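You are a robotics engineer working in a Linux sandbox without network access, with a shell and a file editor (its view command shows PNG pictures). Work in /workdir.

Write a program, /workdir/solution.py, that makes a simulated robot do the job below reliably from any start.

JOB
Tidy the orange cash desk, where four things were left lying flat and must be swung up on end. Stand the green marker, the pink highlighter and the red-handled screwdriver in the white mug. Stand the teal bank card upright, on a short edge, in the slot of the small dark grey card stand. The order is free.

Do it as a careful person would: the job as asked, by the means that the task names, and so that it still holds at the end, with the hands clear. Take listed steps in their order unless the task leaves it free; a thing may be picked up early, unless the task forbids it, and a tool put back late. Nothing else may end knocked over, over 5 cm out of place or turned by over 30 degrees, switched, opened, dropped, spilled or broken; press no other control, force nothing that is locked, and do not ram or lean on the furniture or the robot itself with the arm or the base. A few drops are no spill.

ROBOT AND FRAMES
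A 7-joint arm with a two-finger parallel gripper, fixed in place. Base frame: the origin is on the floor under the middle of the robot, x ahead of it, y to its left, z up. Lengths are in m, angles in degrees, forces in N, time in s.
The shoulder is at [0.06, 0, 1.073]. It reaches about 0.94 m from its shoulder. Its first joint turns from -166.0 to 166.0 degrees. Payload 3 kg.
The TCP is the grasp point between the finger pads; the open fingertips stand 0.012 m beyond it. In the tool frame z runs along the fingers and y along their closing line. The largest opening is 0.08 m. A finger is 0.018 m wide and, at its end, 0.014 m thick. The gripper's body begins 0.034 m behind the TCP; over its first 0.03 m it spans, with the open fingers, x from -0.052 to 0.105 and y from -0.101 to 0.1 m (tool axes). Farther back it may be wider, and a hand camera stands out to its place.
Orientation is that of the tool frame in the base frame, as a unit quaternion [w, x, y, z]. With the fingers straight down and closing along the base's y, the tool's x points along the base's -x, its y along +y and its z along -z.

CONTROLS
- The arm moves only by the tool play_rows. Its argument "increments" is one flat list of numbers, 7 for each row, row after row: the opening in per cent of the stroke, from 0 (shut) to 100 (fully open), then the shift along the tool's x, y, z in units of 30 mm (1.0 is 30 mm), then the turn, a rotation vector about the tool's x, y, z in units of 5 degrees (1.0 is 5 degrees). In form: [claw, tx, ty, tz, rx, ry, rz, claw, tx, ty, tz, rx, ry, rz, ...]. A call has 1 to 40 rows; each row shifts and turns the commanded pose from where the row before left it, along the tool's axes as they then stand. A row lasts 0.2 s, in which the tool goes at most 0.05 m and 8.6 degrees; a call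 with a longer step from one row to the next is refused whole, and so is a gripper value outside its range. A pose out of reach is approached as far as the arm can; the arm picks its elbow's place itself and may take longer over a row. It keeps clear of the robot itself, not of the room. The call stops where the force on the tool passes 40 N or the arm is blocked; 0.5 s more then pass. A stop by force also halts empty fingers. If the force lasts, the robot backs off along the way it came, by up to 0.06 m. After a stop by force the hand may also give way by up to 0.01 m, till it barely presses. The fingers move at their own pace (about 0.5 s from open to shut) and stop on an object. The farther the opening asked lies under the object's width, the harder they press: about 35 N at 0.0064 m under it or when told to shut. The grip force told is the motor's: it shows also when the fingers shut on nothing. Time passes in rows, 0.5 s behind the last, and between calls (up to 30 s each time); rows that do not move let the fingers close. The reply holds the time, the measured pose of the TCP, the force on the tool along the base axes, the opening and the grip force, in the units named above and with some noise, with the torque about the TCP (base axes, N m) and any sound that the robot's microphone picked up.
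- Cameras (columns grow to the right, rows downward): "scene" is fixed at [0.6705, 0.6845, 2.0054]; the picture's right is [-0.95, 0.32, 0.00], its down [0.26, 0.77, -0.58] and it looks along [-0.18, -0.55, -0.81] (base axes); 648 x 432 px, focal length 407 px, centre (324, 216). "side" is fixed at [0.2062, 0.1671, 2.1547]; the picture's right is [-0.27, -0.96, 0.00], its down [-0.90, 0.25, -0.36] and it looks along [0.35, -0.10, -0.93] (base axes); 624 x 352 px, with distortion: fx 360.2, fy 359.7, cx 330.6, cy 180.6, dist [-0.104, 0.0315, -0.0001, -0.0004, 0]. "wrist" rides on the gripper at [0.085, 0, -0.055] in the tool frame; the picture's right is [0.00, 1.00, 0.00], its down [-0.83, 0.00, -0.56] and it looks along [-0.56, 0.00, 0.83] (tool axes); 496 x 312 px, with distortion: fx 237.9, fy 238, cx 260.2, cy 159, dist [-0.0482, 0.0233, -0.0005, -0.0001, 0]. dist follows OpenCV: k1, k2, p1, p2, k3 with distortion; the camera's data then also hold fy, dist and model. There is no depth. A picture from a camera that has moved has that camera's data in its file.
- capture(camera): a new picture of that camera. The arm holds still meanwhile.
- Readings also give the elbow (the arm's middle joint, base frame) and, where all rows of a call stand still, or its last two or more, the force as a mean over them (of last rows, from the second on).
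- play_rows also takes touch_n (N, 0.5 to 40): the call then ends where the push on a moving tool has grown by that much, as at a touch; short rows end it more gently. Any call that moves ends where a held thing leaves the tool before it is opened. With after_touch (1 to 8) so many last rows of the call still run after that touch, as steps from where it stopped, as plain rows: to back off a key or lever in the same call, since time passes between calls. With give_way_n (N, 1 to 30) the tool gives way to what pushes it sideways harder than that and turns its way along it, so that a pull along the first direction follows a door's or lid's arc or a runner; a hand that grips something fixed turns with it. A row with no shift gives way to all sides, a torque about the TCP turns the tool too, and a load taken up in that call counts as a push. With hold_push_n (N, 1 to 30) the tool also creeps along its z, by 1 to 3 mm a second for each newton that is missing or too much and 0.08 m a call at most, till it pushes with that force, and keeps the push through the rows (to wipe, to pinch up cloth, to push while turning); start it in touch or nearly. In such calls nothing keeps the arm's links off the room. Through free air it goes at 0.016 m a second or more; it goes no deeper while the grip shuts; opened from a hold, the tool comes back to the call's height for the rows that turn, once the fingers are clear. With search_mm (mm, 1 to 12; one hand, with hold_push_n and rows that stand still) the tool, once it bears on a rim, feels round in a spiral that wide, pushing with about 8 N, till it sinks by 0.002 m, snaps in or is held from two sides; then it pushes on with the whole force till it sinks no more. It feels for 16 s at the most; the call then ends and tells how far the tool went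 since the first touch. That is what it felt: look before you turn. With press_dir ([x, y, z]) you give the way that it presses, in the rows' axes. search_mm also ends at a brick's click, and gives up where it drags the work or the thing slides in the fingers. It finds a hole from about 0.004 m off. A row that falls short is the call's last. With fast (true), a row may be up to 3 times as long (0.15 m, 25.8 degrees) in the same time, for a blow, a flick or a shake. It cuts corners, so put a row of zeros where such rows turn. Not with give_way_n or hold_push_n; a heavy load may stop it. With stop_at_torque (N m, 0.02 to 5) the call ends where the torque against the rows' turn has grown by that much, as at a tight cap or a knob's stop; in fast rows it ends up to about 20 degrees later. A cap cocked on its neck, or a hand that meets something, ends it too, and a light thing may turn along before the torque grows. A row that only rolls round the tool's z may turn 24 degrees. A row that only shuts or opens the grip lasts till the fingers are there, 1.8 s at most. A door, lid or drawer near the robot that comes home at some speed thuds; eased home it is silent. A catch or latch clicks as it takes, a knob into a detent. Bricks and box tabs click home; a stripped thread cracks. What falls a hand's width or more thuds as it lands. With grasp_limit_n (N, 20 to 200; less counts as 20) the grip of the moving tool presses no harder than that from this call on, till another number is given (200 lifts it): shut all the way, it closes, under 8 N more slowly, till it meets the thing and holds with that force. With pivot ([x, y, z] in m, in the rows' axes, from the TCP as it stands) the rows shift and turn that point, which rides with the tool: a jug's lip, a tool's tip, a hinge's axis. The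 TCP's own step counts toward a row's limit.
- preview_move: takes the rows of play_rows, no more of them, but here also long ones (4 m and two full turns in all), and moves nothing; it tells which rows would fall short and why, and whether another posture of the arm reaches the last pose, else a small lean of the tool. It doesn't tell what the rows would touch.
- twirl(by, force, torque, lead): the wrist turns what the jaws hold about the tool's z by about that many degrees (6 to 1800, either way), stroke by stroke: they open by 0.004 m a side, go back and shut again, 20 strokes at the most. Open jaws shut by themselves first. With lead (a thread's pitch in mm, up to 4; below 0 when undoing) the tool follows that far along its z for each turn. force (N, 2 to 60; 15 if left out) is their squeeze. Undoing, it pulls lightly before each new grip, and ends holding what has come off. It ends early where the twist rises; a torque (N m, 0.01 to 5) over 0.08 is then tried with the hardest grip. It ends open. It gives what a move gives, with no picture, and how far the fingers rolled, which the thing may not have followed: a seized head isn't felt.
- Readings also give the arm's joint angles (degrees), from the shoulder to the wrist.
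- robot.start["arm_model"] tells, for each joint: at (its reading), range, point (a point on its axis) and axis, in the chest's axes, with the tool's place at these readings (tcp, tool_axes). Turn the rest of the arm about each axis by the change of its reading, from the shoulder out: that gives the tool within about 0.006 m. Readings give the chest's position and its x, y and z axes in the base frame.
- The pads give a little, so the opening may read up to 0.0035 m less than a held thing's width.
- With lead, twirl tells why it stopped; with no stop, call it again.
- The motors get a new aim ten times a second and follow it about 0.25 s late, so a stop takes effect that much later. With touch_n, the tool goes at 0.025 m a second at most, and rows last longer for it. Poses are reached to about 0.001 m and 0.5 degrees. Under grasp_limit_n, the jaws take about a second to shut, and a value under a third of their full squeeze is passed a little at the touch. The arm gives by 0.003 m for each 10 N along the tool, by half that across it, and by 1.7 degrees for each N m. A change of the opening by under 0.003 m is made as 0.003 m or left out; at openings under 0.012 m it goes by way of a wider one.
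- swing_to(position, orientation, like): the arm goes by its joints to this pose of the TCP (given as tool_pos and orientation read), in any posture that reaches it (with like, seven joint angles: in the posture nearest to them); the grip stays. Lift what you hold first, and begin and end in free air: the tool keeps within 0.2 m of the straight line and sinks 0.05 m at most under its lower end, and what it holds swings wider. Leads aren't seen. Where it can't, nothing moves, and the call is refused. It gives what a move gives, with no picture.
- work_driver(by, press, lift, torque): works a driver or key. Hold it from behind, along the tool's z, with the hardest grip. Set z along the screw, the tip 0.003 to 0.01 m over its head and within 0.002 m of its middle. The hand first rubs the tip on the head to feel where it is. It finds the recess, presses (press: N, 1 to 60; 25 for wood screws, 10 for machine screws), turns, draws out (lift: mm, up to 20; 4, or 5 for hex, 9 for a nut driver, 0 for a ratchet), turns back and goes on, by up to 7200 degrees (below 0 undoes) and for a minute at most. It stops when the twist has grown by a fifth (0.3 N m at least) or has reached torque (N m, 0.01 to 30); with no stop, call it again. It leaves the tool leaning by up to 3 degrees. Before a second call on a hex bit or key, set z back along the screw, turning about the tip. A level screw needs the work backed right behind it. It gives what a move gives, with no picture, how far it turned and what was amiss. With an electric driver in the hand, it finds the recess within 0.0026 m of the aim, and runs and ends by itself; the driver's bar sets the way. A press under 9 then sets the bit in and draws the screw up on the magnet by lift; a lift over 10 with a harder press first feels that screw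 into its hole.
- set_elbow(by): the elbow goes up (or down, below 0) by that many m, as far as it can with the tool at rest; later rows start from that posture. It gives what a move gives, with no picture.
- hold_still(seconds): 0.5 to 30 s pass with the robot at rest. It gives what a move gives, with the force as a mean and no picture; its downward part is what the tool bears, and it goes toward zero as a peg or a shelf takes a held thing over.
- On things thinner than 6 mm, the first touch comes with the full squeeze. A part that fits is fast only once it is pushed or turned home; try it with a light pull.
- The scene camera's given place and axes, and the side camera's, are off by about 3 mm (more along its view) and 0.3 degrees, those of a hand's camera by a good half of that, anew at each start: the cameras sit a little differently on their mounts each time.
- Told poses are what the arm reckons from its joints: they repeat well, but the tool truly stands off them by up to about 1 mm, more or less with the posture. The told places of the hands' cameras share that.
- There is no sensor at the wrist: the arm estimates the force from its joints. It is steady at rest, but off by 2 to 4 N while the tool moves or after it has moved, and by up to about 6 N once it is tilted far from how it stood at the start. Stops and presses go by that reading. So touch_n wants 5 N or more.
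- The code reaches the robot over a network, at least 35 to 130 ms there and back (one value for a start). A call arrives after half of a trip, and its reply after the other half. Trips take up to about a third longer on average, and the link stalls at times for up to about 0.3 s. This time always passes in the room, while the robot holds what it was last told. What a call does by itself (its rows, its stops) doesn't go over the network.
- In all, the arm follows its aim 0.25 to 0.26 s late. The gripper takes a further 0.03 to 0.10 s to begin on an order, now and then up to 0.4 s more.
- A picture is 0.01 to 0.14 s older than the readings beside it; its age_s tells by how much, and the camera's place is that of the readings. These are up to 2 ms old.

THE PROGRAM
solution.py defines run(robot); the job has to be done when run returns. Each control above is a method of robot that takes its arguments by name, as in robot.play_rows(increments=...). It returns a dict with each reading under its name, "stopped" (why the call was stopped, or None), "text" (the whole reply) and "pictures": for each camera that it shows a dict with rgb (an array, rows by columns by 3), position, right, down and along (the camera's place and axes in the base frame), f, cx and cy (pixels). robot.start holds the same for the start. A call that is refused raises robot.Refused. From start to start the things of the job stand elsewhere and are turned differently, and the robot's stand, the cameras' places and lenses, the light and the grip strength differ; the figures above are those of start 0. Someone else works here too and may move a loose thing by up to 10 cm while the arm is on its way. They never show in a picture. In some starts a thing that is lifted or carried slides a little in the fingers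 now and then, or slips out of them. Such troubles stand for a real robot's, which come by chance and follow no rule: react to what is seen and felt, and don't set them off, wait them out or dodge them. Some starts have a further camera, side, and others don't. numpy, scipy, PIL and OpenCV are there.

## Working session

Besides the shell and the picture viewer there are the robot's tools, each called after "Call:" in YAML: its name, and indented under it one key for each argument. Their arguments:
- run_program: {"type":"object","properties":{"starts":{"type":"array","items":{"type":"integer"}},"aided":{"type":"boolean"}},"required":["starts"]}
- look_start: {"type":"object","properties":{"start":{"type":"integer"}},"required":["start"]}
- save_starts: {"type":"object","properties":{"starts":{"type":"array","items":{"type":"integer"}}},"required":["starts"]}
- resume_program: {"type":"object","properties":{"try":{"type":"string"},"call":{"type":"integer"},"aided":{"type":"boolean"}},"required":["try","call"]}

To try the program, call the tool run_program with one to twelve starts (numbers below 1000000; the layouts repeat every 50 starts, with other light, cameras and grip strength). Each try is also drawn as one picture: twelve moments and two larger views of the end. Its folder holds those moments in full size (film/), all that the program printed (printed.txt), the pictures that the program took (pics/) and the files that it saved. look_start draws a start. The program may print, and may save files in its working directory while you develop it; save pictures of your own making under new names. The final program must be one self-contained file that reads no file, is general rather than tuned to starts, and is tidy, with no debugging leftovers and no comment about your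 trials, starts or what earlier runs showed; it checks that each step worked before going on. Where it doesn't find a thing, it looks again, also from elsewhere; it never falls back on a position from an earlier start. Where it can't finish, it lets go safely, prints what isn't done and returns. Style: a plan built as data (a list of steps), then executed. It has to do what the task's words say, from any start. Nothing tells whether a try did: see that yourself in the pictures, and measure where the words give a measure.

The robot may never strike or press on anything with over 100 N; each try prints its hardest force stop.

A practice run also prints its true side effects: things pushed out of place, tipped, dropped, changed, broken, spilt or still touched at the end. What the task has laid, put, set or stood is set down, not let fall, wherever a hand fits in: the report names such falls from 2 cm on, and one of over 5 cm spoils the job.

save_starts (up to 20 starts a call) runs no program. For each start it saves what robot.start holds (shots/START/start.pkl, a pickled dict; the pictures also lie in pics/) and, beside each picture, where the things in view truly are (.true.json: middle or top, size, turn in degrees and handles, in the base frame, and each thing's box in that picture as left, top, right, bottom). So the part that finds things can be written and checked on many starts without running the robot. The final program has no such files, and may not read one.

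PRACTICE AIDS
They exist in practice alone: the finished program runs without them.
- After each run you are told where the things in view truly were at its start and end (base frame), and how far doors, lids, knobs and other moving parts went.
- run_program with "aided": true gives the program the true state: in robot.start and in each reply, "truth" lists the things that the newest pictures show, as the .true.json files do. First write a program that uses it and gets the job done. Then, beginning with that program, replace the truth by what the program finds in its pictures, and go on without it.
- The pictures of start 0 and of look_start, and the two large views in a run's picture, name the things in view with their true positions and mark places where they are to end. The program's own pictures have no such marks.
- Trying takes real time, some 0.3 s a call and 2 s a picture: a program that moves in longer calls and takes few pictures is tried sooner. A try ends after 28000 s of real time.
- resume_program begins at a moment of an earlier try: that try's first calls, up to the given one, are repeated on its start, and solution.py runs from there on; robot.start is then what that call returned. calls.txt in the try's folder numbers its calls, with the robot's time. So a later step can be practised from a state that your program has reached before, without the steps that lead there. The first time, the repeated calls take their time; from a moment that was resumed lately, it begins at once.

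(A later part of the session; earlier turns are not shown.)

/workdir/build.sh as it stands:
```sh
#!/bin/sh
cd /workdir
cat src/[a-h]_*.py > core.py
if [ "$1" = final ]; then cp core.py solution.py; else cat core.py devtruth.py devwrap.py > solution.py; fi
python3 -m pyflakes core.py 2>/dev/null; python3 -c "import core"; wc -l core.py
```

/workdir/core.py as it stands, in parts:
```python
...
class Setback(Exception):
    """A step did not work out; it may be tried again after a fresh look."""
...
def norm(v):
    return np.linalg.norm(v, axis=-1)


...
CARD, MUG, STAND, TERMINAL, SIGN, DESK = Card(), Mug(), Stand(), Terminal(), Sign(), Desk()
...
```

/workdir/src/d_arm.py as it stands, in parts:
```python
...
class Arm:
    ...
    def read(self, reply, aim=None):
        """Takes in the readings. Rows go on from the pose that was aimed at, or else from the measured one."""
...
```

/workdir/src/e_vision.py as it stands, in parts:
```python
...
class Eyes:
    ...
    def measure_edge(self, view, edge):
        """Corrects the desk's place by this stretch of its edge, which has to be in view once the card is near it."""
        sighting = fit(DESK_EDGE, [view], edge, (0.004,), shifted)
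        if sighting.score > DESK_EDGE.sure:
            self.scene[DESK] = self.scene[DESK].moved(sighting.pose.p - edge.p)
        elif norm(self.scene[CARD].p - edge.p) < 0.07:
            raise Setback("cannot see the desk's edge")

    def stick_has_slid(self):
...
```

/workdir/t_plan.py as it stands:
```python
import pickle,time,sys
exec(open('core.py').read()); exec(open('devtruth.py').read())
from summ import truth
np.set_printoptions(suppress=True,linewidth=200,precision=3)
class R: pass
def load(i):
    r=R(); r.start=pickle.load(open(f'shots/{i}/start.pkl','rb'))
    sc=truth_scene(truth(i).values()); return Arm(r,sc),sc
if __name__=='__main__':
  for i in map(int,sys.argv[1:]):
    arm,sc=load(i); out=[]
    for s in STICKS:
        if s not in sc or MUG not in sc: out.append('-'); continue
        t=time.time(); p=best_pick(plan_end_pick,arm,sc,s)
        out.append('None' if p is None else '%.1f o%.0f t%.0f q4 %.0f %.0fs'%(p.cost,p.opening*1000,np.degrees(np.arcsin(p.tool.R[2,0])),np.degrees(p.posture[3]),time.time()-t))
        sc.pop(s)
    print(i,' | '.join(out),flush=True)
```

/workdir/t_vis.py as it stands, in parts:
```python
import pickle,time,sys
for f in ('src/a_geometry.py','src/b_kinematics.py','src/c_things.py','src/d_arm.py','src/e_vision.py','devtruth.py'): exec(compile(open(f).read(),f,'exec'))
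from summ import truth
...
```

```bash
cd /workdir && cat src/f_sticks.py src/g_card.py
```

```text
# ---------------------------------------------------------------- planning for the pens and the screwdriver

def stick_opening(stick):
    return 2 * stick.radius + 0.012


def lying_grasps(stick, pose, head, tilt, inset, roll):
    """Tool poses on a lying stick, `inset` from its head, tilted back over it and rolled about it."""
    down = -head[:, None] * unit(flat(pose.R[:, 2]))
    up = unit(UP + np.tan(roll)[:, None] * np.cross(down, UP))
    side, lean = np.where(tilt < 0, -1, 1)[:, None], np.abs(tilt)[:, None]
    centred = Pose(pose.p - (stick.length / 2 - inset[:, None]) * down,
                   axes_from(np.sin(lean) * down - np.cos(lean) * up, side * down))
    lowest = centred.place(hand_points(stick_opening(stick))[:40])[..., 2].min(1, keepdims=True)
    return centred.moved((pose.p[2] - stick.radius + 0.0012 - lowest) * up)


def grasp_options(arm, scene, stick, grasps, tries):
    """The ways to come down on the grasps from above, with their costs."""
    points = grasps.place(hand_points(stick_opening(stick)))
    room = np.minimum(gap(scene.solids(but=[stick]), points[:, 40:]) - 0.003,
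                      gap(scene.solids(but=[stick, DESK, CARD]), points[:, :40]))
    found = arm.options([grasps.moved(0.06 * UP), grasps], room > 0.001, tries)
    cost = found.cost + 0.3 * travel(found.first, arm.q) + 150 * np.maximum(0, 0.009 - room[found.index])
    return found._replace(cost=cost)


def mug_seats(arm, scene, stick, holds):
    """Chains of tool poses, one for each hold, that stand a stick in the mug leaning to the rim, and their costs."""
    count, centre, grips = len(holds.p), flat(scene[MUG].p), holds.inverse()
    fellows = [solid for other in STICKS if other in scene.standing for solid in other.solids(scene[other])]
    radial = bearing(centre - arm.model.shoulder)
    outward = heading(RANDOM.uniform(-np.pi, np.pi, count))
    slant = 0.026 * RANDOM.random((count, 1)) ** 2
    offset = (0.015 if stick is SCREWDRIVER else 0.011) - slant
    axis = unit((MUG_BORE - stick.radius - 0.004 - offset) * outward + MUG_DEPTH * UP)
    pointing = heading(radial + 1.7 * RANDOM.uniform(-1, 1, count) * RANDOM.random(count))
    axes = axes_from(np.sign(grips.p[:, 2:]) * axis, pointing) @ axes_from(UP, grips.R[..., 2]).transpose(0, 2, 1)
    seats = Pose(centre + offset * outward + MUG_FLOOR * UP + stick.length / 2 * axis, axes).then(grips)
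    entry = seats.moved((MUG_DEPTH + 0.018) * UP + slant * outward)
    above = entry.moved((0.06 if fellows else 0.02) * UP - 1.2 * slant * heading(radial))
    clear = seats.ahead(-0.04).moved(0.03 * UP)

    points, solids = hand_points(stick_opening(stick)), scene.solids(but=[stick])
    room = np.minimum.reduce([gap(solids, seats.place(points[40:])), gap(fellows, seats.place(points[:40])),
                              gap(solids, seats.place(points[:40])) + 0.015, gap(solids, clear.place(points))])
    centres, radius = stick.balls()
    track = np.linspace(entry.then(holds).place(centres), seats.then(holds).place(centres), 3)
    spacing = gap(fellows, track, radius).min(0)
    # The first ones lean away from the robot, which leaves the near side for the hand with the next.
    tidy = np.abs(outward @ heading(radial) - 0.5) * (len(fellows) < len(STICKS) - 1)
    cost = 60 * np.maximum(0, 0.025 - room) + 150 * np.maximum(0, 0.004 - spacing) + tidy + 25 * slant[:, 0]
    return [above, entry, seats, clear], np.where((room > 0.006) & (spacing > -0.008), cost, np.inf)


def plan_end_pick(arm, scene, stick):
    """A grasp near one end from which the stick can be stood in the mug, and the posture above it; or nothing."""
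    deepest = stick.length - MUG_DEPTH - 0.021
    kinds = grid(stick.heads, np.radians([-30, -20, -10, -1, 1, 10, 20, 30, 38, 45]),
                 np.unique(np.minimum([0.014, 0.02, 0.026], deepest)), [0])
    grasps = lying_grasps(stick, scene[stick], *kinds.T)
    picks = grasp_options(arm, scene, stick, grasps, 12)
    if not len(picks.index):
        return None
    kind = RANDOM.choice(np.unique(picks.index), 3000)
    chain, seat_cost = mug_seats(arm, scene, stick, grasps.inverse().then(scene[stick]).pick(kind))
    seat_cost -= 20 * np.minimum(kinds[kind, 2], 0.02)
    places = arm.options(chain, np.isfinite(seat_cost))
    total = picks.cost[:, None] + places.cost + seat_cost[places.index] + travel(picks.first[:, None], places.first)
    total[picks.index[:, None] != kind[places.index]] = np.inf
    if not np.isfinite(total).any():
        return None
    best = total.min(1).argmin()
    return grasps.pick(picks.index[best]), picks.first[best]


def plan_any_pick(arm, scene, stick, pose):
    """A grasp anywhere on the body of a stick that lies in this pose, and the posture above it; or nothing."""
    kinds = grid((-1, 1), np.radians([-30, -15, -1, 1, 15, 30, 45]), np.arange(0.012, stick.length, 0.012),
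                 np.radians([-6, 0, 6]))
    along = kinds[:, 0] * (stick.length / 2 - kinds[:, 2])
    kinds = kinds[(along > stick.body[0] + 0.01) & (along < stick.body[1] - 0.01)]
    grasps = lying_grasps(stick, pose, *kinds.T)
    picks = grasp_options(arm, scene, stick, grasps, 4)
    if not len(picks.index):
        return None
    best = np.argmin(picks.cost + 5 * norm(grasps.p[picks.index] - pose.p) + 6 * np.abs(kinds[picks.index, 3]))
    return grasps.pick(picks.index[best]), picks.first[best]


def pushing_chain(scene, stick, way, stroke):
    """Chains of tool poses in which the shut fingers push a lying stick lengthways or sideways, and their costs."""
    pose, across, count = scene[stick], np.cross(UP, way), 600
    wide = RANDOM.uniform((-0.6, -0.8, -0.8), (0.2, 0.8, 0.8), (count, 3)) * RANDOM.random((count, 1)) ** 0.5
    forward, aside, skew = wide.T[..., None]
    yaw = bearing(way) + skew[:, 0] + np.pi / 2 * RANDOM.integers(4, size=count)
    axes = axes_from(forward * way + aside * across - UP, heading(yaw))
    points = Pose(np.zeros((count, 3)), axes).place(hand_points(0)[:40])
    lowest = points[..., 2].min(1, keepdims=True)
    front = np.where(points[..., 2] < lowest + 0.016, points @ way, -1)
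    lead = front.max(1, keepdims=True)
    prong = np.average(points @ across, 1, np.exp((front - lead) / 0.002))[:, None]
    off_centre = RANDOM.uniform(-1, 1, (count, 1))
    if abs(way @ pose.R[:, 2]) > 0.5:
        touch = pose.p - stick.length / 2 * way + 0.005 * off_centre * across
    else:
        touch = pose.ahead(stick.body.mean()).p - stick.radius * way + 0.015 * off_centre * across
    start = Pose(touch - (lead + 0.004) * way - prong * across + (0.003 - stick.radius - lowest) * UP, axes)
    stop = start.moved((stroke + 0.004) * way)
    track = np.linspace(start.place(hand_points(0)), stop.place(hand_points(0)), 2 + int(stroke / 0.02))
    room = np.minimum(gap(scene.solids(but=[stick]), track[:, :, 40:]) - 0.004,
                      gap(scene.solids(but=[stick, DESK, CARD]), track[:, :, :40])).min(0)
    cost = 2 * norm(wide) ** 2 + 0.5 * off_centre[:, 0] ** 2 + 150 * np.maximum(0, 0.01 - room)
    return [start.moved(0.06 * UP), start, stop], np.where(room > 0.002, cost, np.inf)


def plan_push(arm, scene, stick):
    """The shortest push that brings a stick to where it can be grasped: the tool's first and last pose, the posture."""
    pose, others = scene[stick], scene.solids(but=[stick, DESK, CARD])
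    for stroke, quarter in grid((0.03, 0.05, 0.08, 0.11, 0.15, 0.2), range(4)):
        way = heading(bearing(pose.R[:, 2]) + quarter * np.pi / 2)
        track = pose.place(stick.balls()[0]) + np.linspace(0, stroke + 0.005, 8)[:, None, None] * way
        space = gap(others, track, stick.radius)
        if space.min() < min(space[0], 0.004) - 0.003 or scene.inland(pose.p + stroke * way) < 0.045:
            continue
        chain, cost = pushing_chain(scene, stick, way, stroke)
        found = arm.options(chain, np.isfinite(cost), 2)
        if len(found.index) and plan_any_pick(arm, scene, stick, pose.moved((stroke - 0.007) * way)):
            best = np.argmin(found.cost + cost[found.index] + travel(found.first, arm.q))
            return chain[1].pick(found.index[best]), chain[2].pick(found.index[best]), found.first[best]
    raise Setback(f"found no way to get at the {stick.name}")


def plan_laying(arm, scene):
    """A tool pose that lays the held stick where it is easy to take, and the posture above it."""
    stick, count = arm.load, 1200
    spots = scene[DESK].place(RANDOM.uniform((0.08, 0.1 - DESK_WIDTH / 2, 0), (0.45, DESK_WIDTH / 2 - 0.1, 0), (count, 3)))
    lying = stick.resting(spots, RANDOM.uniform(-np.pi, np.pi, count))
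    upward = arm.hold.R.T @ np.cross(arm.hold.R[:, 2], Y) * -np.sign(arm.hold.R[0, 2])
    lying = Pose(lying.p, axes_from(lying.R[..., 2], UP) @ axes_from(UP, upward).T)
    tools, others = lying.then(arm.hold.inverse()), scene.solids(but=[DESK])
    space = gap(others, lying.place(stick.balls()[0]))
    outward = flat(spots - arm.model.shoulder)
    cost = (20 * np.maximum(0, 0.12 - space) + 4 * np.abs(norm(outward) - 0.56)
            + stick.heads[0] * (lying.R[..., 2] * unit(outward)).sum(1))
    usable = (space > 0.03) & (gap(others, tools.place(hand_points(stick_opening(stick)))) > 0.015)
    best, posture = arm.choose([tools.moved(0.06 * UP), tools], np.where(usable, cost, np.inf), 2, f"lay the {stick.name} down")
    return tools.pick(best), posture


# ---------------------------------------------------------------- planning for the card

OVERHANG = 0.029
DRAG_OPENING = 0.014
SCOOP_DEPTH = 0.022
CARD_HOLD = 0.065


def lying_cards(centres, yaws):
    return Pose(flat(centres) + (DESK_TOP + 0.0005) * UP, axes_from(heading(yaws), heading(yaws + np.pi / 2)))


def overhanging(edges, skew):
    """Cards that lie part way over these places of the edge, with their z inward."""
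    inward = edges.R[..., 0]
    return lying_cards(edges.p + (CARD_LENGTH / 2 - OVERHANG) * inward, bearing(inward) + skew)


def turn_to(card, sites):
    """The least turn that lines a lying card up with the sites."""
    return wrap(bearing(sites.R[..., 2]) - bearing(card.R[:, 2]), np.pi)


def scoop_opening(pitch):
    """An opening that lets the upper fingertip pass over the card."""
    return (0.013 + SCOOP_DEPTH * np.sin(pitch)) / np.cos(pitch)


def scoop_pose(cards, pitch, side, raised, opening):
    """The pitched tool with its lower pad under the card's free end, which is raised about the other end."""
    pitch, side, raised, opening = (np.asarray(value)[..., None] for value in (pitch, side, raised, opening))
    inward = cards.R[..., 2]
    along, normal = np.cos(pitch) * inward - np.sin(pitch) * UP, np.sin(pitch) * inward + np.cos(pitch) * UP
    free_end = cards.p + CARD_LENGTH * ((0.5 - np.cos(raised)) * inward + np.sin(raised) * UP)
    return Pose(free_end + opening / 2 * normal + (SCOOP_DEPTH - FINGERTIP) * along, axes_from(along, side * cards.R[..., 0]))


def scoop_chain(cards, pitch, side):
    """The tool before the card, round its free end, with that end raised, and with the card taken in over the desk."""
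    under, raised = scoop_pose(cards, pitch, side, -0.035, scoop_opening(pitch)), scoop_pose(cards, pitch, side, pitch, 0)
    return [under.moved(-0.04 * cards.R[..., 2]), under, raised, raised.moved(0.06 * cards.R[..., 2] + 0.05 * UP)]


def plan_scoop(arm, scene, cards, cost):
    """Of these cards lying over the edge, the best to scoop, with the pitch, the camera's side and the posture."""
    index, pitch, side = grid(np.arange(len(cost)), np.radians([24, 30, 36, 42, 48]), (-1, 1)).T
    index = index.astype(int)
    chain = scoop_chain(cards.pick(index), pitch, side)
    points, solids = hand_points(0.04), scene.solids(but=[CARD])
    room = np.minimum.reduce([gap(solids, poses.place(points[40:])) for poses in chain])
    outline = cards.pick(index).place(grid((-0.027, 0, 0.027), [0.005], np.linspace(-0.04, 0.09, 6)))
    free = (room > 0.007) & (gap(scene.solids(but=[CARD, DESK]), outline) > 0.005)
    cost = np.where(free, cost[index] + 4 * (pitch - 0.4) ** 2 + 50 * np.maximum(0, 0.02 - room), np.inf)
    best, posture = arm.choose(chain, cost, 1 + 1200 // max(30, free.sum()), "scoop up the card")
    return index[best], pitch[best], side[best], posture


def ways_to(arm, scene, goal, places):
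    """How far the card has to slide from each place to the goal; narrow and distant stretches count for more."""
    spots = scene[DESK].place(DESK.spots(0.02))
    room = np.minimum(gap(scene.solids(but=[CARD, DESK]), spots[:, None] + 0.005 * UP), scene.inland(spots) + 0.03)
    far = norm(flat(spots - arm.model.shoulder))
    toll = 1 + 3 * ramp(room, 0.08, 0.03) + 50 * ramp(room, 0.03, 0) + 10 * ramp(far, 0.78, 0.88)
    tree = cKDTree(spots)
    a, b = tree.query_pairs(0.046, output_type="ndarray").T
    links = csr_matrix((norm(spots[a] - spots[b]) * (toll[a] + toll[b]) / 2, (a, b)), (len(spots), len(spots)))
    return dijkstra(links, directed=False, indices=tree.query(goal)[1])[tree.query(places)[1]]


def scoop_site(arm, scene):
    """Over which place of the edge the card should lie to be scooped, and how far askew."""
    card, edges = scene[CARD], scene.edges()
    ways = 2 * norm(edges.p - card.p) + ways_to(arm, scene, card.p, edges.p) ** 2
    place, skew = grid(np.arange(len(ways)), np.radians([-20, -10, 0, 10, 20])).T
    place = place.astype(int)
    sites = overhanging(edges.pick(place), skew)
    best = plan_scoop(arm, scene, sites, ways[place] + np.abs(skew) + 0.2 * np.abs(turn_to(card, sites)))[0]
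    return place[best], skew[best]


def plan_drag(arm, scene, site):
    """Tool poses that slide the card under the fingertips to the site, or a good part of the way, and the posture."""
    card, others = scene[CARD], scene.solids(but=[CARD, DESK])
    start = np.append(card.p, bearing(card.R[:, 2]))
    goal = np.append(site.p, start[3] + turn_to(card, site))
    stops = start + RANDOM.normal(size=(3000, 4)) * (0.15, 0.15, 0, 0.5) * RANDOM.random((3000, 1))
    stops[:200] = goal

    def slide(steps):
        states = start + np.linspace(0, 1, steps)[:, None, None] * (stops - start)
        return lying_cards(states[..., :3], states[..., 3])

    outline = grid(np.linspace(-0.5, 0.5, 3) * CARD_WIDTH, [0.005], np.linspace(-0.5, 0.5, 4) * CARD_LENGTH)
    space = gap(others, slide(12).place(outline))
    length, short = norm((stops - start) * (1, 1, 0, 0.06)), (stops != goal).any(1)
    rest = ways_to(arm, scene, site.p, stops[:, :3]) + 0.06 * np.abs(wrap(goal[3] - stops[:, 3], np.pi))
    # The card turns with the fingers only while it slides.
    spin = np.maximum(0, np.abs(stops[:, 3] - start[3]) - 10 * norm(stops[:, :3] - card.p))
    cost = 4 * length + 10 * rest + 1.5 * short + 15 * spin
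    usable = space.min(0) > np.minimum(0.004, space[0] - 0.001)
    usable &= ~short | ((scene.inland(stops[:, :3]) > 0.02) & (length > 0.03))
    propped = scene.propped(CARD)
    if propped:
        # It is drawn off by the shortest way and by its far end, so as not to take along what it rests on.
        cost += 100 * length + 10 * (space[-1] < 0.005)
    stops, cost, short, count = stops[usable], cost[usable], short[usable], usable.sum()

    tilt, yaw = RANDOM.uniform((-0.3, -np.pi), (0.5, np.pi), (count, 2)).T
    off_centre = RANDOM.uniform(-1, 1, (count, 3)) * (0.01, 0, 0.022) * (short & (RANDOM.random(count) < 0.5))[:, None]
    axes = axes_from(-UP, heading(start[3] + yaw)) @ turn(Y, tilt)
    tip = FINGERTIP * axes[..., 2] - FINGER_HALF_WIDTH * np.sign(tilt)[:, None] * axes[..., 0]
    press = Pose(card.place(off_centre + 0.006 * UP) - tip, axes)
    tools = slide(7).then(card.inverse().then(press))
    room = gap(others, tools.place(hand_points(DRAG_OPENING))).min(0)
    cost += 2 * tilt ** 2 + 0.3 * np.sin(yaw) ** 2 + 60 * np.maximum(0, 0.015 - room)
    cost += -50 * gap(others, (press.p + tip)[:, None]) if propped else 20 * norm(off_centre)
    chain = [press.moved(0.06 * UP), press, tools.pick(2), tools.pick(4), tools.pick(6)]
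    best, posture = arm.choose(chain, np.where(room > 0.004, cost, np.inf), 2, "slide the card")
    return press.pick(best), tools.pick((6, best)), posture


def upright_tool(place, yaw):
    """The tool pointing down, holding an upright card whose lower edge has its middle at this place."""
    return Pose(place + CARD_HOLD * UP, axes_from(-UP, heading(yaw)))


def plan_squaring(arm, scene):
    """A tool pose that stands the card on bare desk near the stand, turned as it will go in, and the posture."""
    stand, count = scene[STAND], 300
    yaw = bearing(stand.R[:, 0]) + np.pi * RANDOM.integers(2, size=count)
    spots = stand.p + RANDOM.uniform(0.05, 0.25, (count, 1)) * heading(RANDOM.uniform(-np.pi, np.pi, count))
    tools, others = upright_tool(spots, yaw), scene.solids(but=[DESK])
    seated = upright_tool(np.tile(stand.p + STAND_BASE * UP, (count, 1)), yaw)
    bare = gap(others, tools.place(grid(np.linspace(-0.09, 0.04, 6), [0], [CARD_HOLD - 0.005])))
    room, room_at_slot = (gap(others, poses.place(hand_points(0.03))) for poses in (tools, seated))
    free = (room > 0.02) & (bare > 0.02) & (scene.inland(spots) > 0.07)
    cost = (4 * norm(spots - stand.p) + 20 * np.maximum(0, 0.04 - bare)
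            + 10 * np.maximum(0, 0.11 - scene.inland(spots)) + 300 * np.maximum(0, 0.015 - room_at_slot))
    chain = [tools.moved(0.06 * UP), tools, seated.moved(0.06 * UP), seated]
    best, posture = arm.choose(chain, np.where(free, cost, np.inf), 6, "bring the card to its stand")
    return tools.pick(best), posture


def corner_first(slot, hold):
    """Tool poses that dip the card's camera-side corner into the slot, run it to the slot's end and right the card."""
    corner = hold.then(Pose(np.array([CARD_WIDTH / 2, 0, CARD_LENGTH / 2]), np.eye(3)))
    end = SLOT_LENGTH / 2
    stages = ((end - 0.007, -0.004, 10), (end - 0.007, 0.004, 10), (end - 0.0003, 0.004, 10), (end - 0.0003, 0.007, 2), (end - 0.001, 0.009, 0))
    return [slot.then(Pose(np.array([x, 0, depth]), turn(Y, -np.radians(tilt)))).then(corner.inverse())
            for x, depth, tilt in stages]
```

```bash
cd /workdir && cat src/h_job.py; cat devwrap.py
```

```text
# ---------------------------------------------------------------- the steps

class Job:
    """Each step checks its own outcome and raises a Setback where that is not as it should be."""

    def __init__(self, robot):
        self.scene = Scene()
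        self.arm = Arm(robot, self.scene)
        self.eyes = Eyes(robot, self.arm, self.scene)

    def survey(self, desk):
        self.eyes.calibrate()
        self.eyes.survey()
        if TERMINAL not in self.scene or SIGN not in self.scene:
            raise Setback(f"cannot make out all that is on the {desk.name}")

    def locate(self, thing):
        """Notes what was moved meanwhile, then measures where the thing is to go and where it lies."""
        self.eyes.moved_things()
        if thing is CARD:
            self.eyes.find(STAND)
            if CARD not in self.scene:
                self.eyes.look_at_slot()
        else:
            self.eyes.look_into_mug()
            if thing not in self.scene.standing:
                self.eyes.find(thing)

    def grasp(self, stick, grasp, posture):
        arm = self.arm
        arm.grip(stick_opening(stick))
        self.come_down(stick, grasp, posture)
        arm.grip(0)
        if abs(arm.width - 2 * stick.radius + 0.001) > 0.0045:
            arm.grip(stick_opening(stick))
            raise Setback(f"the fingers missed the {stick.name}")
        arm.take(stick, grasp.inverse().then(self.scene[stick]))
        arm.back_out()
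        self.need_load(stick)

    def come_down(self, thing, goal, posture):
        """Brings the hand down to a lying thing, making sure on the way that nothing was moved."""
        arm = self.arm
        arm.swing(posture)
        self.need_all_in_place()
        if thing is CARD and self.scene.propped(thing):
            arm.feel(goal)
            if norm(arm.tool.p - goal.p) < 0.03:
                return
        elif arm.feel(goal.moved(0.025 * UP)):
            self.eyes.confirm(thing)
            if arm.feel(goal):
                return
        raise Setback(f"something is in the way above the {thing.name}")

    def need_all_in_place(self):
        for thing in self.eyes.moved_things():
            raise Setback(f"the {thing.name} was moved")

    def need_load(self, thing):
        if self.arm.load is not thing:
            raise Setback(f"the {thing.name} slipped out of the fingers")

    def push(self, stick):
        arm = self.arm
        start, stop, posture = plan_push(arm, self.scene, stick)
        arm.grip(0)
        arm.swing(posture)
        self.need_all_in_place()
        if arm.feel(start):
            arm.feel(stop)
        arm.haven = arm.tool.moved(0.06 * UP + 0.004 * unit(start.p - stop.p))
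        arm.back_out()

    def pick_up(self, stick):
        """Takes the stick by one end. Where it lies too awkwardly for that, it is first brought to a better place."""
        for _ in range(3):
            pick = plan_end_pick(self.arm, self.scene, stick)
            if pick:
                return self.grasp(stick, *pick)
            pick = plan_any_pick(self.arm, self.scene, stick, self.scene[stick])
            if pick:
                self.grasp(stick, *pick)
                self.set_down()
            else:
                self.push(stick)
            self.eyes.find(stick)
        raise Setback(f"found no way to take the {stick.name} to the mug")

    def set_down(self):
        """Sets what the hand holds down on a free part of the desk."""
        arm = self.arm
        spot, posture = (plan_squaring if arm.load is CARD else plan_laying)(arm, self.scene)
        arm.swing(posture)
        arm.feel(spot)
        if arm.load:
            arm.release(0.03)
        arm.back_out()

    def stand_in_mug(self, stick):
        arm, scene = self.arm, self.scene
        self.need_all_in_place()
        for _ in range(3):
            chain, cost = mug_seats(arm, scene, stick, arm.hold.pick(None).pick([0] * 3000))
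            best, posture = arm.choose(chain, cost, 1, f"stand the {stick.name} in the mug")
            arm.swing(posture)
            self.need_load(stick)
            if not self.eyes.stick_has_slid():
                break
        _, entry, seat, clear = (poses.pick(best) for poses in chain)
        for goal, slack in ((entry, 0.006), (seat.moved(-0.005 * UP), 0.022)):
            self.need_load(stick)
            arm.feel(goal, 0.55 * slack)
            self.need_all_in_place()
            if norm(arm.tool.p - goal.p) > slack:
                raise Setback(f"the {stick.name} met something on its way into the mug")
        self.need_load(stick)
        arm.release(stick_opening(stick))
        scene.standing.add(stick)
        arm.haven = clear
        arm.back_out(arm.aim.ahead(-0.025))

    def check_mug(self, stick):
        self.eyes.look_into_mug()
        if stick not in self.scene.standing:
            raise Setback(f"the {stick.name} does not stand in the mug")

    def slide_over_edge(self, card):
        """Slides the card under the fingertips until one end sticks out over the desk's edge."""
        arm, scene, site = self.arm, self.scene, None
        arm.grip(DRAG_OPENING)
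        for _ in range(8):
            view = self.eyes.find(card)
            place, skew = site = site or scoop_site(arm, scene)
            self.eyes.measure_edge(view, scene.edges().pick(place))
            edge = scene.edges().pick(place)
            goal = overhanging(edge, skew)
            scene[card] = lying_cards(scene[card].p, bearing(goal.R[:, 2]) - turn_to(scene[card], goal))
            inward, along, _ = (scene[card].p - goal.p) @ edge.R
            if -0.004 < inward < 0.0025 and abs(along) < 0.008 and goal.angle_to(scene[card]) < 0.07:
                return
            press, stop, posture = plan_drag(arm, scene, goal)
            self.come_down(card, press.moved(0.002 * UP), posture)
            arm.drag(press, stop)
        raise Setback("the card does not follow the fingers")

    def scoop_up(self, card):
        """Slips one finger under the card's free end, raises that end till it lies along the pads, and grips."""
        arm, scene = self.arm, self.scene
        lying = scene[card]
        _, pitch, side, posture = plan_scoop(arm, scene, lying.pick(None), np.zeros(1))
        _, under, _, taken = scoop_chain(lying, pitch, side)
        opening = scoop_opening(pitch)
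        arm.grip(opening)
        arm.swing(posture)
        self.need_all_in_place()
        if not arm.feel(under, 0.005):
            raise Setback("the fingers met something at the desk's edge")
        arm.haven = taken
        arm.move(*[scoop_pose(lying, pitch, side, raised, opening) for raised in np.linspace(0, pitch, 7)], pace=0.004)
        narrowing = [*np.arange(opening, 0.012, -0.004), 0.012, 0]
        arm.follow([(scoop_pose(lying, pitch, side, pitch, width), width) for width in narrowing], 0.003)
        arm.grip(0)
        arm.take(card, Pose((CARD_LENGTH / 2 - 0.003) * UP, np.eye(3)))
        arm.move(taken, pace=0.01)
        views = self.eyes.fixed_views()
        held = fit(card, views, arm.tool.then(arm.hold).ahead(-0.005), (0.003, 0.003, 0.006), shifted)
        left = fit(card, views, lying, (0.003, 0.003, 0.05))
        if left.score > card.sure and evidence(card, views, left.pose) > evidence(card, views, held.pose) + 0.2:
            arm.load, scene[card] = None, left.pose
            arm.grip(opening)
            raise Setback("the card stayed on the desk")

    def square_up(self, card):
        """Stands the card on the desk, lets it settle on its edge, grips it anew and measures it in the hand."""
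        arm = self.arm
        spot, posture = plan_squaring(arm, self.scene)
        arm.swing(posture)
        arm.feel(spot, 0.02)
        self.need_load(card)
        if norm(arm.tool.p - spot.p) > CARD_LENGTH + FINGERTIP - CARD_HOLD:
            raise Setback("the card did not come down on the desk")
        arm.grip(0.012)
        arm.feel(spot)
        arm.grip(0)
        arm.move(spot.moved(0.015 * UP), pace=0.005)
        arm.hold = self.eyes.measure_hold()
        if not arm.hold or arm.width < 0.0005:
            arm.load = None
            arm.feel(spot)
            arm.grip(0.03)
            raise Setback("the card is not in the fingers")
        arm.back_out()

    def stand_in_slot(self, card):
        arm, scene = self.arm, self.scene
        way = corner_first(self.find_slot(), arm.hold)
        arm.haven = way[-1].ahead(-0.035)
        arm.back_out(arm.aim.moved(0.015 * UP))
        if not arm.feel(way[0]):
            raise Setback("the card met something above the slot")
        slip = arm.settle(way[0], CARD_HOLD * UP + CARD_WIDTH / 2 * X)
        for pose in (*way[1:], way[-1].ahead(0.024)):
            if not arm.feel(pose.moved(slip), 0.005):
                break
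        self.need_load(card)
        if arm.tool.ahead(CARD_HOLD).p[2] > SLOT_FLOOR + 0.014:
            raise Setback("the card did not go down the slot")
        arm.release(0.03)
        scene.standing.add(card)
        arm.haven = arm.aim.ahead(-0.07)
        arm.back_out()

    def find_slot(self):
        """Brings the card just beside the slot and measures that: z is down, x along it as the tool's."""
        arm, scene = self.arm, self.scene
        for _ in range(3):
            yaw = bearing(arm.tool.R[:, 0])
            yaw += wrap(bearing(scene[STAND].R[:, 0]) - yaw, np.pi)
            beside = upright_tool(scene[STAND].p + (STAND_HEIGHT + 0.008) * UP + 0.008 * heading(yaw + np.pi / 2), yaw)
            chain = [pose.pick(None) for pose in (beside.moved(0.025 * UP), beside.moved(-0.04 * UP))]
            arm.swing(arm.choose(chain, np.zeros(1), 30, "reach the stand")[1])
            arm.feel(beside)
            self.need_load(CARD)
            expected, sighting = scene[STAND], search_slot(self.eyes.view(), scene[STAND])
            if sighting.score > SLOT.sure:
                scene[STAND] = sighting.pose
                yaw += wrap(bearing(sighting.pose.R[:, 0]) - yaw, np.pi)
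                if norm(sighting.pose.p - expected.p) < 0.004:
                    return Pose(sighting.pose.p + STAND_HEIGHT * UP, axes_from(-UP, heading(yaw)))
            arm.back_out()
            if sighting.score <= SLOT.sure:
                self.eyes.find(STAND)
        raise Setback("cannot see the slot")

    def check_slot(self, card):
        self.eyes.look_at_slot()
        if card not in self.scene.standing:
            raise Setback("the card does not stand in the slot")

    def check_all(self, _):
        """A last look into the mug, which leaves the hand clear of everything."""
        self.eyes.moved_things()
        self.eyes.look_into_mug()

    def recover(self, let_go):
        """Backs out to free air. A load is then set down, or with a stick in hand the mug is measured anew."""
        self.arm.back_out()
        if self.arm.load and let_go:
            self.set_down()
        elif self.arm.load in STICKS:
            self.eyes.look_into_mug()


# ---------------------------------------------------------------- the plan

MOST_SETBACKS = 7


class Step(NamedTuple):
    action: Callable
    thing: Thing
    loaded: bool = False
    check: bool = False


def make_plan(things):
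    plan = []
    for thing in things:
        if thing is CARD:
            plan += [Step(Job.locate, CARD), Step(Job.slide_over_edge, CARD), Step(Job.scoop_up, CARD),
                     Step(Job.square_up, CARD, loaded=True), Step(Job.stand_in_slot, CARD, loaded=True),
                     Step(Job.check_slot, CARD, check=True)]
        else:
            plan += [Step(Job.locate, thing), Step(Job.pick_up, thing), Step(Job.stand_in_mug, thing, loaded=True),
                     Step(Job.check_mug, thing, check=True)]
    return plan + [Step(Job.check_all, MUG)]


def execute(plan, job, troubles):
    """Runs the steps. After a setback a thing's steps start over, or go on from the carry while it is still held."""
    setbacks, at = Counter(), 0
    while at < len(plan):
        step = plan[at]
        at += 1
        if setbacks[step.thing] == MOST_SETBACKS or (step.thing in job.scene.standing and not step.check):
            continue
        try:
            step.action(job, step.thing)
        except troubles as trouble:
            print(f"{step.thing.name}, {step.action.__name__}: {trouble}")
            setbacks[step.thing] += 1
            try:
                regrasp = step.thing in STICKS and (setbacks[step.thing] % 3 == 0 or not step.loaded)
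                job.recover(let_go=regrasp or setbacks[step.thing] == MOST_SETBACKS)
            except troubles as further:
                print(f"while backing out: {further}")
            at = next(i for i, other in enumerate(plan) if other.thing is step.thing and (other.loaded or not job.arm.load))


def run(robot):
    job, things = Job(robot), [*STICKS, CARD]
    plan = [Step(Job.survey, DESK)] + make_plan(things)
    for _ in range(2):
        execute(plan, job, (Setback, robot.Refused))
        left = [thing for thing in things if thing not in job.scene.standing]
        if not left:
            print("All four things stand where they should.")
            return
        plan = make_plan(left)
    print("Not done: " + ", ".join(thing.name for thing in left))


# ================= development wrapper: logging only
import pickle, sys, time, traceback
_real_run=run
def run(robot):
    out=open('out.txt','w',buffering=1); keep=sys.stdout; sys.stdout=out; np.set_printoptions(suppress=True,linewidth=200,precision=3)
    LOG=[]; T={}; J={}; t0=time.process_time()
    def note(tr):
        for t in tr or []:
            if t['name'] in NAMES:
                th=NAMES[t['name']]; old=T.get(th); T[th]=t
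                if old and J and th in J['job'].scene.resting() and 'slide' not in J['tag'] and norm(np.subtract(old['centre'],t['centre']))>0.008: print('    [truly moved]',th.name,old['centre'],t['centre'],J['tag'],len(LOG))
    note(robot.start.get('truth'))
    class Rb:
        start=robot.start; Refused=robot.Refused
        def __getattr__(s,n):
            def call(**kw):
                a=J['job'].arm if J else None
                try: r=getattr(robot,n)(**kw)
                except robot.Refused:
                    print('    [refused]',n,np.degrees(a.q).round(1).tolist(),np.round(kw.get('like',0),1).tolist()); raise
                if n=='swing_to' and not r.get('stopped') and np.abs(np.array(r['joint angles'])-kw['like']).max()>20: print('    [other posture]',r['joint angles'],np.round(kw['like']))
                if 'time_s' in r: J['t']=r['time_s']
                if n=='capture':
                    note(r.get('truth')); c=kw['camera']
                    LOG.append(dict(tag=J.get('tag'),cam=c,pic=r['pictures'][c],truth=r.get('truth'),q=a.q,tool=tuple(a.tool),width=a.width,load=a.load and a.load.name,hold=a.load and tuple(a.hold),mount=J['job'].eyes.mount_errors[c].copy(),scene={k.name:tuple(v) for k,v in J['job'].scene.items()},standing=[k.name for k in J['job'].scene.standing]))
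                    for t in r.get('truth') or []:
                        if a.load and NAMES.get(t['name']) is a.load:
                            e=(a.tool.local(np.array(t['centre']))-a.hold.p)*1000
                            if norm(e)>6.5 and c!='side': print('    [in hand off]',e.round(),a.width,'pic',len(LOG)-1)
                elif r.get('stopped') and 'as much as was asked' not in r['stopped']: print('    [stop]',n,r['stopped'][:90],r['tool_pos'],r['wrist_force'],r['time_s'])
                for l in r.get('text','').split('\n'):
                    if 'sound' in l or 'heard' in l: print('    [sound]',l[:100],r.get('time_s'))
                return r
            return call
    if robot.start['time_s']>0:
        pics={}
        for c in ('scene','side','wrist'):
            try: pics[c]=robot.capture(camera=c)['pictures'][c]
            except Exception: pass
        Rb.start=dict(robot.start,pictures=pics)
    def E(th,pose):
        k=STAND if th is SLOT else th
        if k not in T: return ''
        return 'err '+str(((pose.p-(np.array(T[k]['centre']) if th in STICKS or th is CARD else truth_pose(T[k]).p))*1000).round().astype(int))
    def spy(cls,name,after=None,before=None):
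        f=getattr(cls,name) if isinstance(cls,type) else cls[name]
        def g(*a,**k):
            if before: before(*a)
            r=f(*a,**k)
            try:
                if after: after(r,*a)
            except Exception as e: print('spy',name,e)
            return r
        g.__name__=name
        setattr(cls,name,g) if isinstance(cls,type) else cls.__setitem__(name,g)
    def tag(name):
        def f(job,th=None,*a): J['tag']=name+' '+(th.colour if th else ''); print(f"{J.get('t',0):.0f}s cpu{time.process_time()-t0:.0f} p{len(LOG)}",J['tag'])
        return f
    spy(Job,'__init__',lambda r,job,*a:J.update(job=job))
    for n in ('survey','locate','pick_up','push','set_down','stand_in_mug','check_mug','slide_over_edge','scoop_up','square_up','bring_to_stand','stand_in_slot','check_slot','check_all'):
        if hasattr(Job,n): spy(Job,n,before=tag(n))
    G=globals()
    spy(Eyes,'survey',lambda r,e:print('   ',*[(m*1000).round(1) for m in e.mount_errors.values()],*[f'{k.name[:9]} {E(k,v)}' for k,v in e.scene.items()]))
    if robot.start['time_s']>250: spy(Eyes,'survey',lambda r,e:[e.scene.pop(k,None) for k in STICKS])
    spy(Eyes,'find',lambda r,e,th:print('    found',th.name,e.scene[DESK].local(e.scene[th].p),E(th,e.scene[th])))
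    spy(G,'search_in_mug',lambda r,s,*a:print('    in mug',s.colour,E(s,r),'lean',np.degrees(np.arccos(abs(r.R[2,2]))).round(),T.get(s,{}).get('foot_top_z')) if r else print('   NOT in mug',s.colour,T.get(s,{}).get('foot_top_z')))
    spy(G,'search_in_hand',lambda r,s,v,tool,h:print('    in hand' if r is h else '   [HOLD CHANGED]',s.colour,'before',E(s,tool.then(h)),'after',E(s,tool.then(r)),np.degrees(r.angle_to(h)).round()))
    spy(G,'search_slot',lambda r,*a:print('    slot',round(r.score,2),E(SLOT,r.pose)))
    spy(G,'best_of',lambda r,th,*a:th is CARD_EDGE and print('    edge',round(r.score,2),E(CARD,r.pose)))
    spy(Eyes,'measure_hold',lambda r,e:print('    edge hold',r and (r.p*1000).round(1),e.arm.width))
    spy(G,'plan_scoop',lambda r,arm,sc,c,*a:print('    scoop',sc[DESK].local(c.p[r[0]])[:2].round(3),np.degrees([bearing(sc[DESK].R.T@c.R[r[0],:,2]),r[1]]).round(),r[2]))
    spy(Job,'grasp',lambda r,j,s,g,q:print('    grasp tilt',np.degrees(np.arcsin(g.R[2,0])).round(),'width',j.arm.width))
    spy(Arm,'follow',lambda r,a,p,*x:'as much as' in (a.stopped or '') and print('    touch',((a.tool.p-p[-1][0].p)*1000).round(1)))
    try: _real_run(Rb())
    except Exception: traceback.print_exc(file=out)
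    finally:
        print('END',J.get('t'),[(k.colour,t['foot_top_z'],t['tilt']) for k,t in T.items()]); pickle.dump(LOG,open('log.pkl','wb')); sys.stdout=keep
```

```bash
cd /workdir && sed -n 75,225p src/c_things.py
```

```text
    def marks(self, poses, eye):
        axis = poses.R[:, None, :, 2]

        def sides(bands):
            spots = np.vstack([grid((-radius, radius), np.arange(a + 0.002, b, 0.004)) for a, b, radius, _ in bands])
            centres = poses.place(spots[:, 1:] * UP)
            outward = spots[:, :1] * unit(np.cross(axis, centres - eye))
            return centres + outward, staggered(outward)

        def ends(spots):
            spots = np.repeat(spots, 5, 0)
            centres = poses.place(spots[:, :1] * UP)
            sight = unit(centres - eye)
            slant = (axis * sight).sum(-1, keepdims=True)
            outward = spots[:, 1:] * unit(axis - slant * sight)
            return centres + np.abs(slant) * outward, staggered(0.7 * outward)

        coloured, plain, (first, last) = self.coloured, self.plain, self.bands[[0, -1]]
        return [Marks(self.colour, 0.5, *sides(coloured)),
                Marks(self.colour, 0.2, *ends(np.vstack([coloured[:, [0, 2]] * (1, -1), coloured[:, [1, 2]]]))),
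                Marks("white", 0.4 * np.diff(plain[:, :2]).sum() / self.length, *sides(plain)),
                Marks("cool", 0.25, *sides(self.bands)),
                Marks("cool", 0.05, *ends([(first[0], -first[2]), (last[1], last[2])]))]


class Card(Thing):
    """Its pose is at its middle, with z along its length and y across its faces."""
    name, colour, sure = "teal bank card", "teal", 0.3
    height, rest_axes = 0.0005, axes_from(X, Y)
    anchor = np.array([0.015, 0, 0.01])

    def solids(self, pose):
        return [Block(pose, (CARD_WIDTH / 2, 0, CARD_LENGTH / 2))]

    def balls(self):
        return grid((-0.5, 0, 0.5), [0], (-0.5, 0, 0.5)) * (CARD_WIDTH, 0, CARD_LENGTH), 0.0

    def marks(self, poses, eye):
        outline = [part[:, [0, 2, 1]] for part in rectangle(CARD_WIDTH / 2, CARD_LENGTH / 2, 20)]
        edge = silhouette(poses, eye, outline, 0, 0, 0.008)
        return [Marks("teal", 0.8, *edge), Marks("cool", 0.2, *edge)]


class Mug(Thing):
    """Its x points to its handle."""
    name, colour, sure, turns = "white mug", "cool", 0.4, 2
    anchor = 0.07 * UP

    def solids(self, pose):
        return [Drum(flat(pose.p) + MUG_RIM * UP, MUG_RADIUS), box(pose, (0, MUG_HANDLE), (-0.008, 0.008), (0, 0.088))]

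    def marks(self, poses, eye):
        return [Marks("cool", 0.5, *silhouette(poses, eye, circle(MUG_RADIUS), 0.002, MUG_HEIGHT, 0.012)),
                Marks("pale", 0.15, poses.place(circle(MUG_BORE + 0.002)[0]) + MUG_HEIGHT * UP),
                Marks("shade", 0.3, *silhouette(poses, eye, circle(MUG_BORE), MUG_HEIGHT, MUG_HEIGHT, 0.003))]


class Handle(Thing):
    """The mug, known by the bow of its handle alone."""

    def marks(self, poses, eye):
        radial = heading(np.repeat(np.linspace(-1.2, 1.4, 15), 2))[:, [0, 2, 1]]
        centres, along = poses.place((0.045, 0, 0.054) + 0.027 * radial), poses.turned(np.cross(radial, Y))
        outward = np.resize([-0.0055, 0.0055], (30, 1)) * unit(np.cross(along, centres - eye))
        return [Marks("cool", 0.35, centres + outward, outward / 2), Marks("cool", 0.65, centres)]


class Stand(Thing):
    """Its x runs along its slot."""
    name, colour, sure = "card stand", "dark", 0.5
    anchor = 0.01 * UP

    def solids(self, pose):
        return [box(pose, (-0.04, 0.04), (-0.025, 0.025), (0, STAND_BASE)),
                box(pose, (-0.0315, 0.0315), (-0.0055, 0.0055), (0, STAND_HEIGHT))]

    def marks(self, poses, eye):
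        return [Marks("dark", 1.0, *silhouette(poses, eye, rectangle(0.04, 0.025), 0, STAND_BASE, 0.012))]


class Slot(Thing):
    """The stand, known by the mouth of its slot alone."""
    name, sure = "slot of the card stand", 0.4

    def marks(self, poses, eye):
        points, outward = rectangle(SLOT_LENGTH / 2, SLOT_WIDTH / 2, 20)
        points[:40, 1] /= 2
        return [Marks("black", 1.0, *silhouette(poses, eye, (points, outward), STAND_HEIGHT, STAND_HEIGHT, 0.0016))]


class Terminal(Thing):
    """Its x runs from its keys to its card reader."""
    name, colour = "card terminal", "dark"
    anchor = np.array([0.08, 0, 0.03])

    def solids(self, pose):
        return [box(pose, (-0.11, 0.11), (-0.05, 0.05), (0, 0.04)),
                box(pose, (-0.094, 0.006), (-0.037, 0.037), (0, 0.0465)),
                box(pose, (0.067, 0.085), (-0.035, 0.035), (0, 0.062))]

    def marks(self, poses, eye):
        return [Marks("dark", 0.85, *silhouette(poses, eye, rectangle(0.11, 0.05, 15), 0.002, 0.038, 0.015)),
                Marks("pale", 0.15, poses.place(grid((0.028, 0.042), np.linspace(-0.03, 0.03, 5), [0.04])))]


class Sign(Thing):
    """Its x runs along its board."""
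    name, colour = "sign", "cool"
    anchor = 0.01 * UP

    def solids(self, pose):
        return [box(pose, (-0.07, 0.07), (-0.03, 0.03), (0, 0.01)), box(pose, (-0.07, 0.07), (-0.005, 0.005), (0, 0.086))]

    def marks(self, poses, eye):
        return [Marks("dark", 0.8, *silhouette(poses, eye, rectangle(0.07, 0.03), 0, 0.006, 0.012)),
                Marks("pale", 0.2, poses.place(grid(np.linspace(-0.05, 0.05, 6), [0], (0.02, 0.075))))]


class Desk(Thing):
    """Its pose is at the middle of the top's edge that faces the robot, with x into the desk."""
    name = "orange desk"

    def solids(self, pose):
        half, lower = DESK_WIDTH / 2, SHOWCASE_TOP - DESK_TOP
        showcases = [box(pose, (-1.2, -0.02), (0.148, 0.62), (-1, lower)), box(pose, (0, 0.7), (-1.6, -half), (-1, lower))]
        return [box(pose, (0, DESK_DEPTH), (-half, half), (-1, 0))] + showcases

    def spots(self, spacing):
        return grid(np.arange(spacing / 2, DESK_DEPTH, spacing), np.arange(spacing / 2, DESK_WIDTH, spacing) - DESK_WIDTH / 2, [0])

    def marks(self, poses, eye):
        middles = poses.moved(DESK_DEPTH / 2 * poses.R[..., 0])
        return [Marks("orange", 0.6, *silhouette(middles, eye, rectangle(DESK_DEPTH / 2, DESK_WIDTH / 2, 40), -DESK_SLAB, 0, 0.04)),
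                Marks("orange", 0.4, poses.place(self.spots(0.07)))]


class DeskEdge(Thing):
    """A stretch of the desk's edge, about its pose."""
    name = "edge of the desk"

    def marks(self, poses, eye):
        points = grid([0], np.linspace(-0.16, 0.16, 80), [0])
        return [Marks("orange", 1.0, *silhouette(poses, eye, (points, 0 * points - X), -DESK_SLAB, 0, 0.006))]


class Pads(Thing):
    """The seams between the dark pads and the white fingers of the open gripper. Its pose is the tool's."""
    name, sure = "finger pads", 0.7

    def marks(self, poses, eye):
```

```bash
cd /workdir && python3 - <<'E'
p='src/e_vision.py'
s=open(p).read()
old='''        """Corrects the desk's place by this stretch of its edge, which has to be in view once the card is near it."""'''
new='''        """Corrects the desk's place by this stretch of its edge, if the view shows it."""'''
assert old in s
s=s.replace(old,new)
old='''        elif norm(self.scene[CARD].p - edge.p) < 0.07:
            raise Setback("cannot see the desk's edge")
'''
assert old in s
s=s.replace(old,'')
open(p,'w').write(s)
E
./build.sh; cat t_hand.py; cat t_log.py
```

```text
1764 core.py
from t_log import *
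import os
rng=np.random.default_rng(0); mode=sys.argv[1]
for run in sorted(os.listdir('runs')):
    if run[:3] not in sys.argv[2:]: continue
    L=LOG(run); out=[]; k=0
    while k<len(L):
        e=L[k]; ks=[k]
        while ks[-1]+1<len(L) and np.allclose(L[ks[-1]+1]['q'],e['q']) and L[ks[-1]+1]['cam'] not in [L[j]['cam'] for j in ks]: ks.append(ks[-1]+1)
        k=ks[-1]+1
        if not e['load'] or ALL[e['load']] not in STICKS or 'stand_in' not in e['tag'] or e['tool'][0][2]<1.32: continue
        if run>'033' and not any(L[j]['cam']=='wrist' for j in ks): continue
        s=ALL[e['load']]; views=[]; T={}
        for j in ks:
            keep=L[j]['load']; L[j]['load']=None; _,v,sc,tool,t=mk(run,j); L[j]['load']=keep; T.update(t)
            if mode=='all' or L[j]['cam'] in mode: views.append(v)
        if s not in T: continue
        h=Pose(*e['hold']); c=tool.local(np.array(T[s]['centre'])); r=search_in_hand(s,views,tool,h)
        h2=Pose(np.zeros(3),turn(Y,np.sign(h.p[0])*0.25)).then(h); r2=search_in_hand(s,views,tool,h2)
        out.append('%s %.0f>%.0f(%.0f°) %.0f>%.0f'%(s.colour[0],norm(h.p-c)*1e3,norm(r.p-c)*1e3,np.degrees(r.angle_to(h)),norm(h2.p-c)*1e3,norm(r2.p-c)*1e3))
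    print(run,' | '.join(out),flush=True)
from t_plan import *
from lp import LOG
import glob
ALL={t.name:t for t in (*STICKS,CARD,MUG,STAND,TERMINAL,SIGN,DESK)}
def mk(run,k):
    e=LOG(run)[k]; i=int(run.split('start')[1])%50
    st=pickle.load(open(f'shots/{i}/start.pkl','rb')); model=Kinematics(st); tool=Pose(*e['tool'])
    parts=robot_parts(model,e['q'],tool,e['width'])[:2 if e['cam']=='wrist' else None]
    if e['load'] and ALL[e['load']] in STICKS:
        L=ALL[e['load']]; parts.append(tool.then(Pose(*e['hold'])).place(grid((-1,1),(-1,1),(-1,1))*(L.radius,L.radius,L.length/2)))
    v=View(e['pic'],parts)
    if e['cam']=='wrist': v.camera=v.camera.moved(-tool.R@e['mount'])
    elif run>'015': v.camera=v.camera.moved(-e['mount'])
    sc=Scene(); sc.update({ALL[n]:Pose(*p) for n,p in e['scene'].items()}); sc.standing={ALL[n] for n in e['standing']}
    T={NAMES[t['name']]:t for t in e['truth'] or [] if t['name'] in NAMES}
    return e,v,sc,tool,T
```

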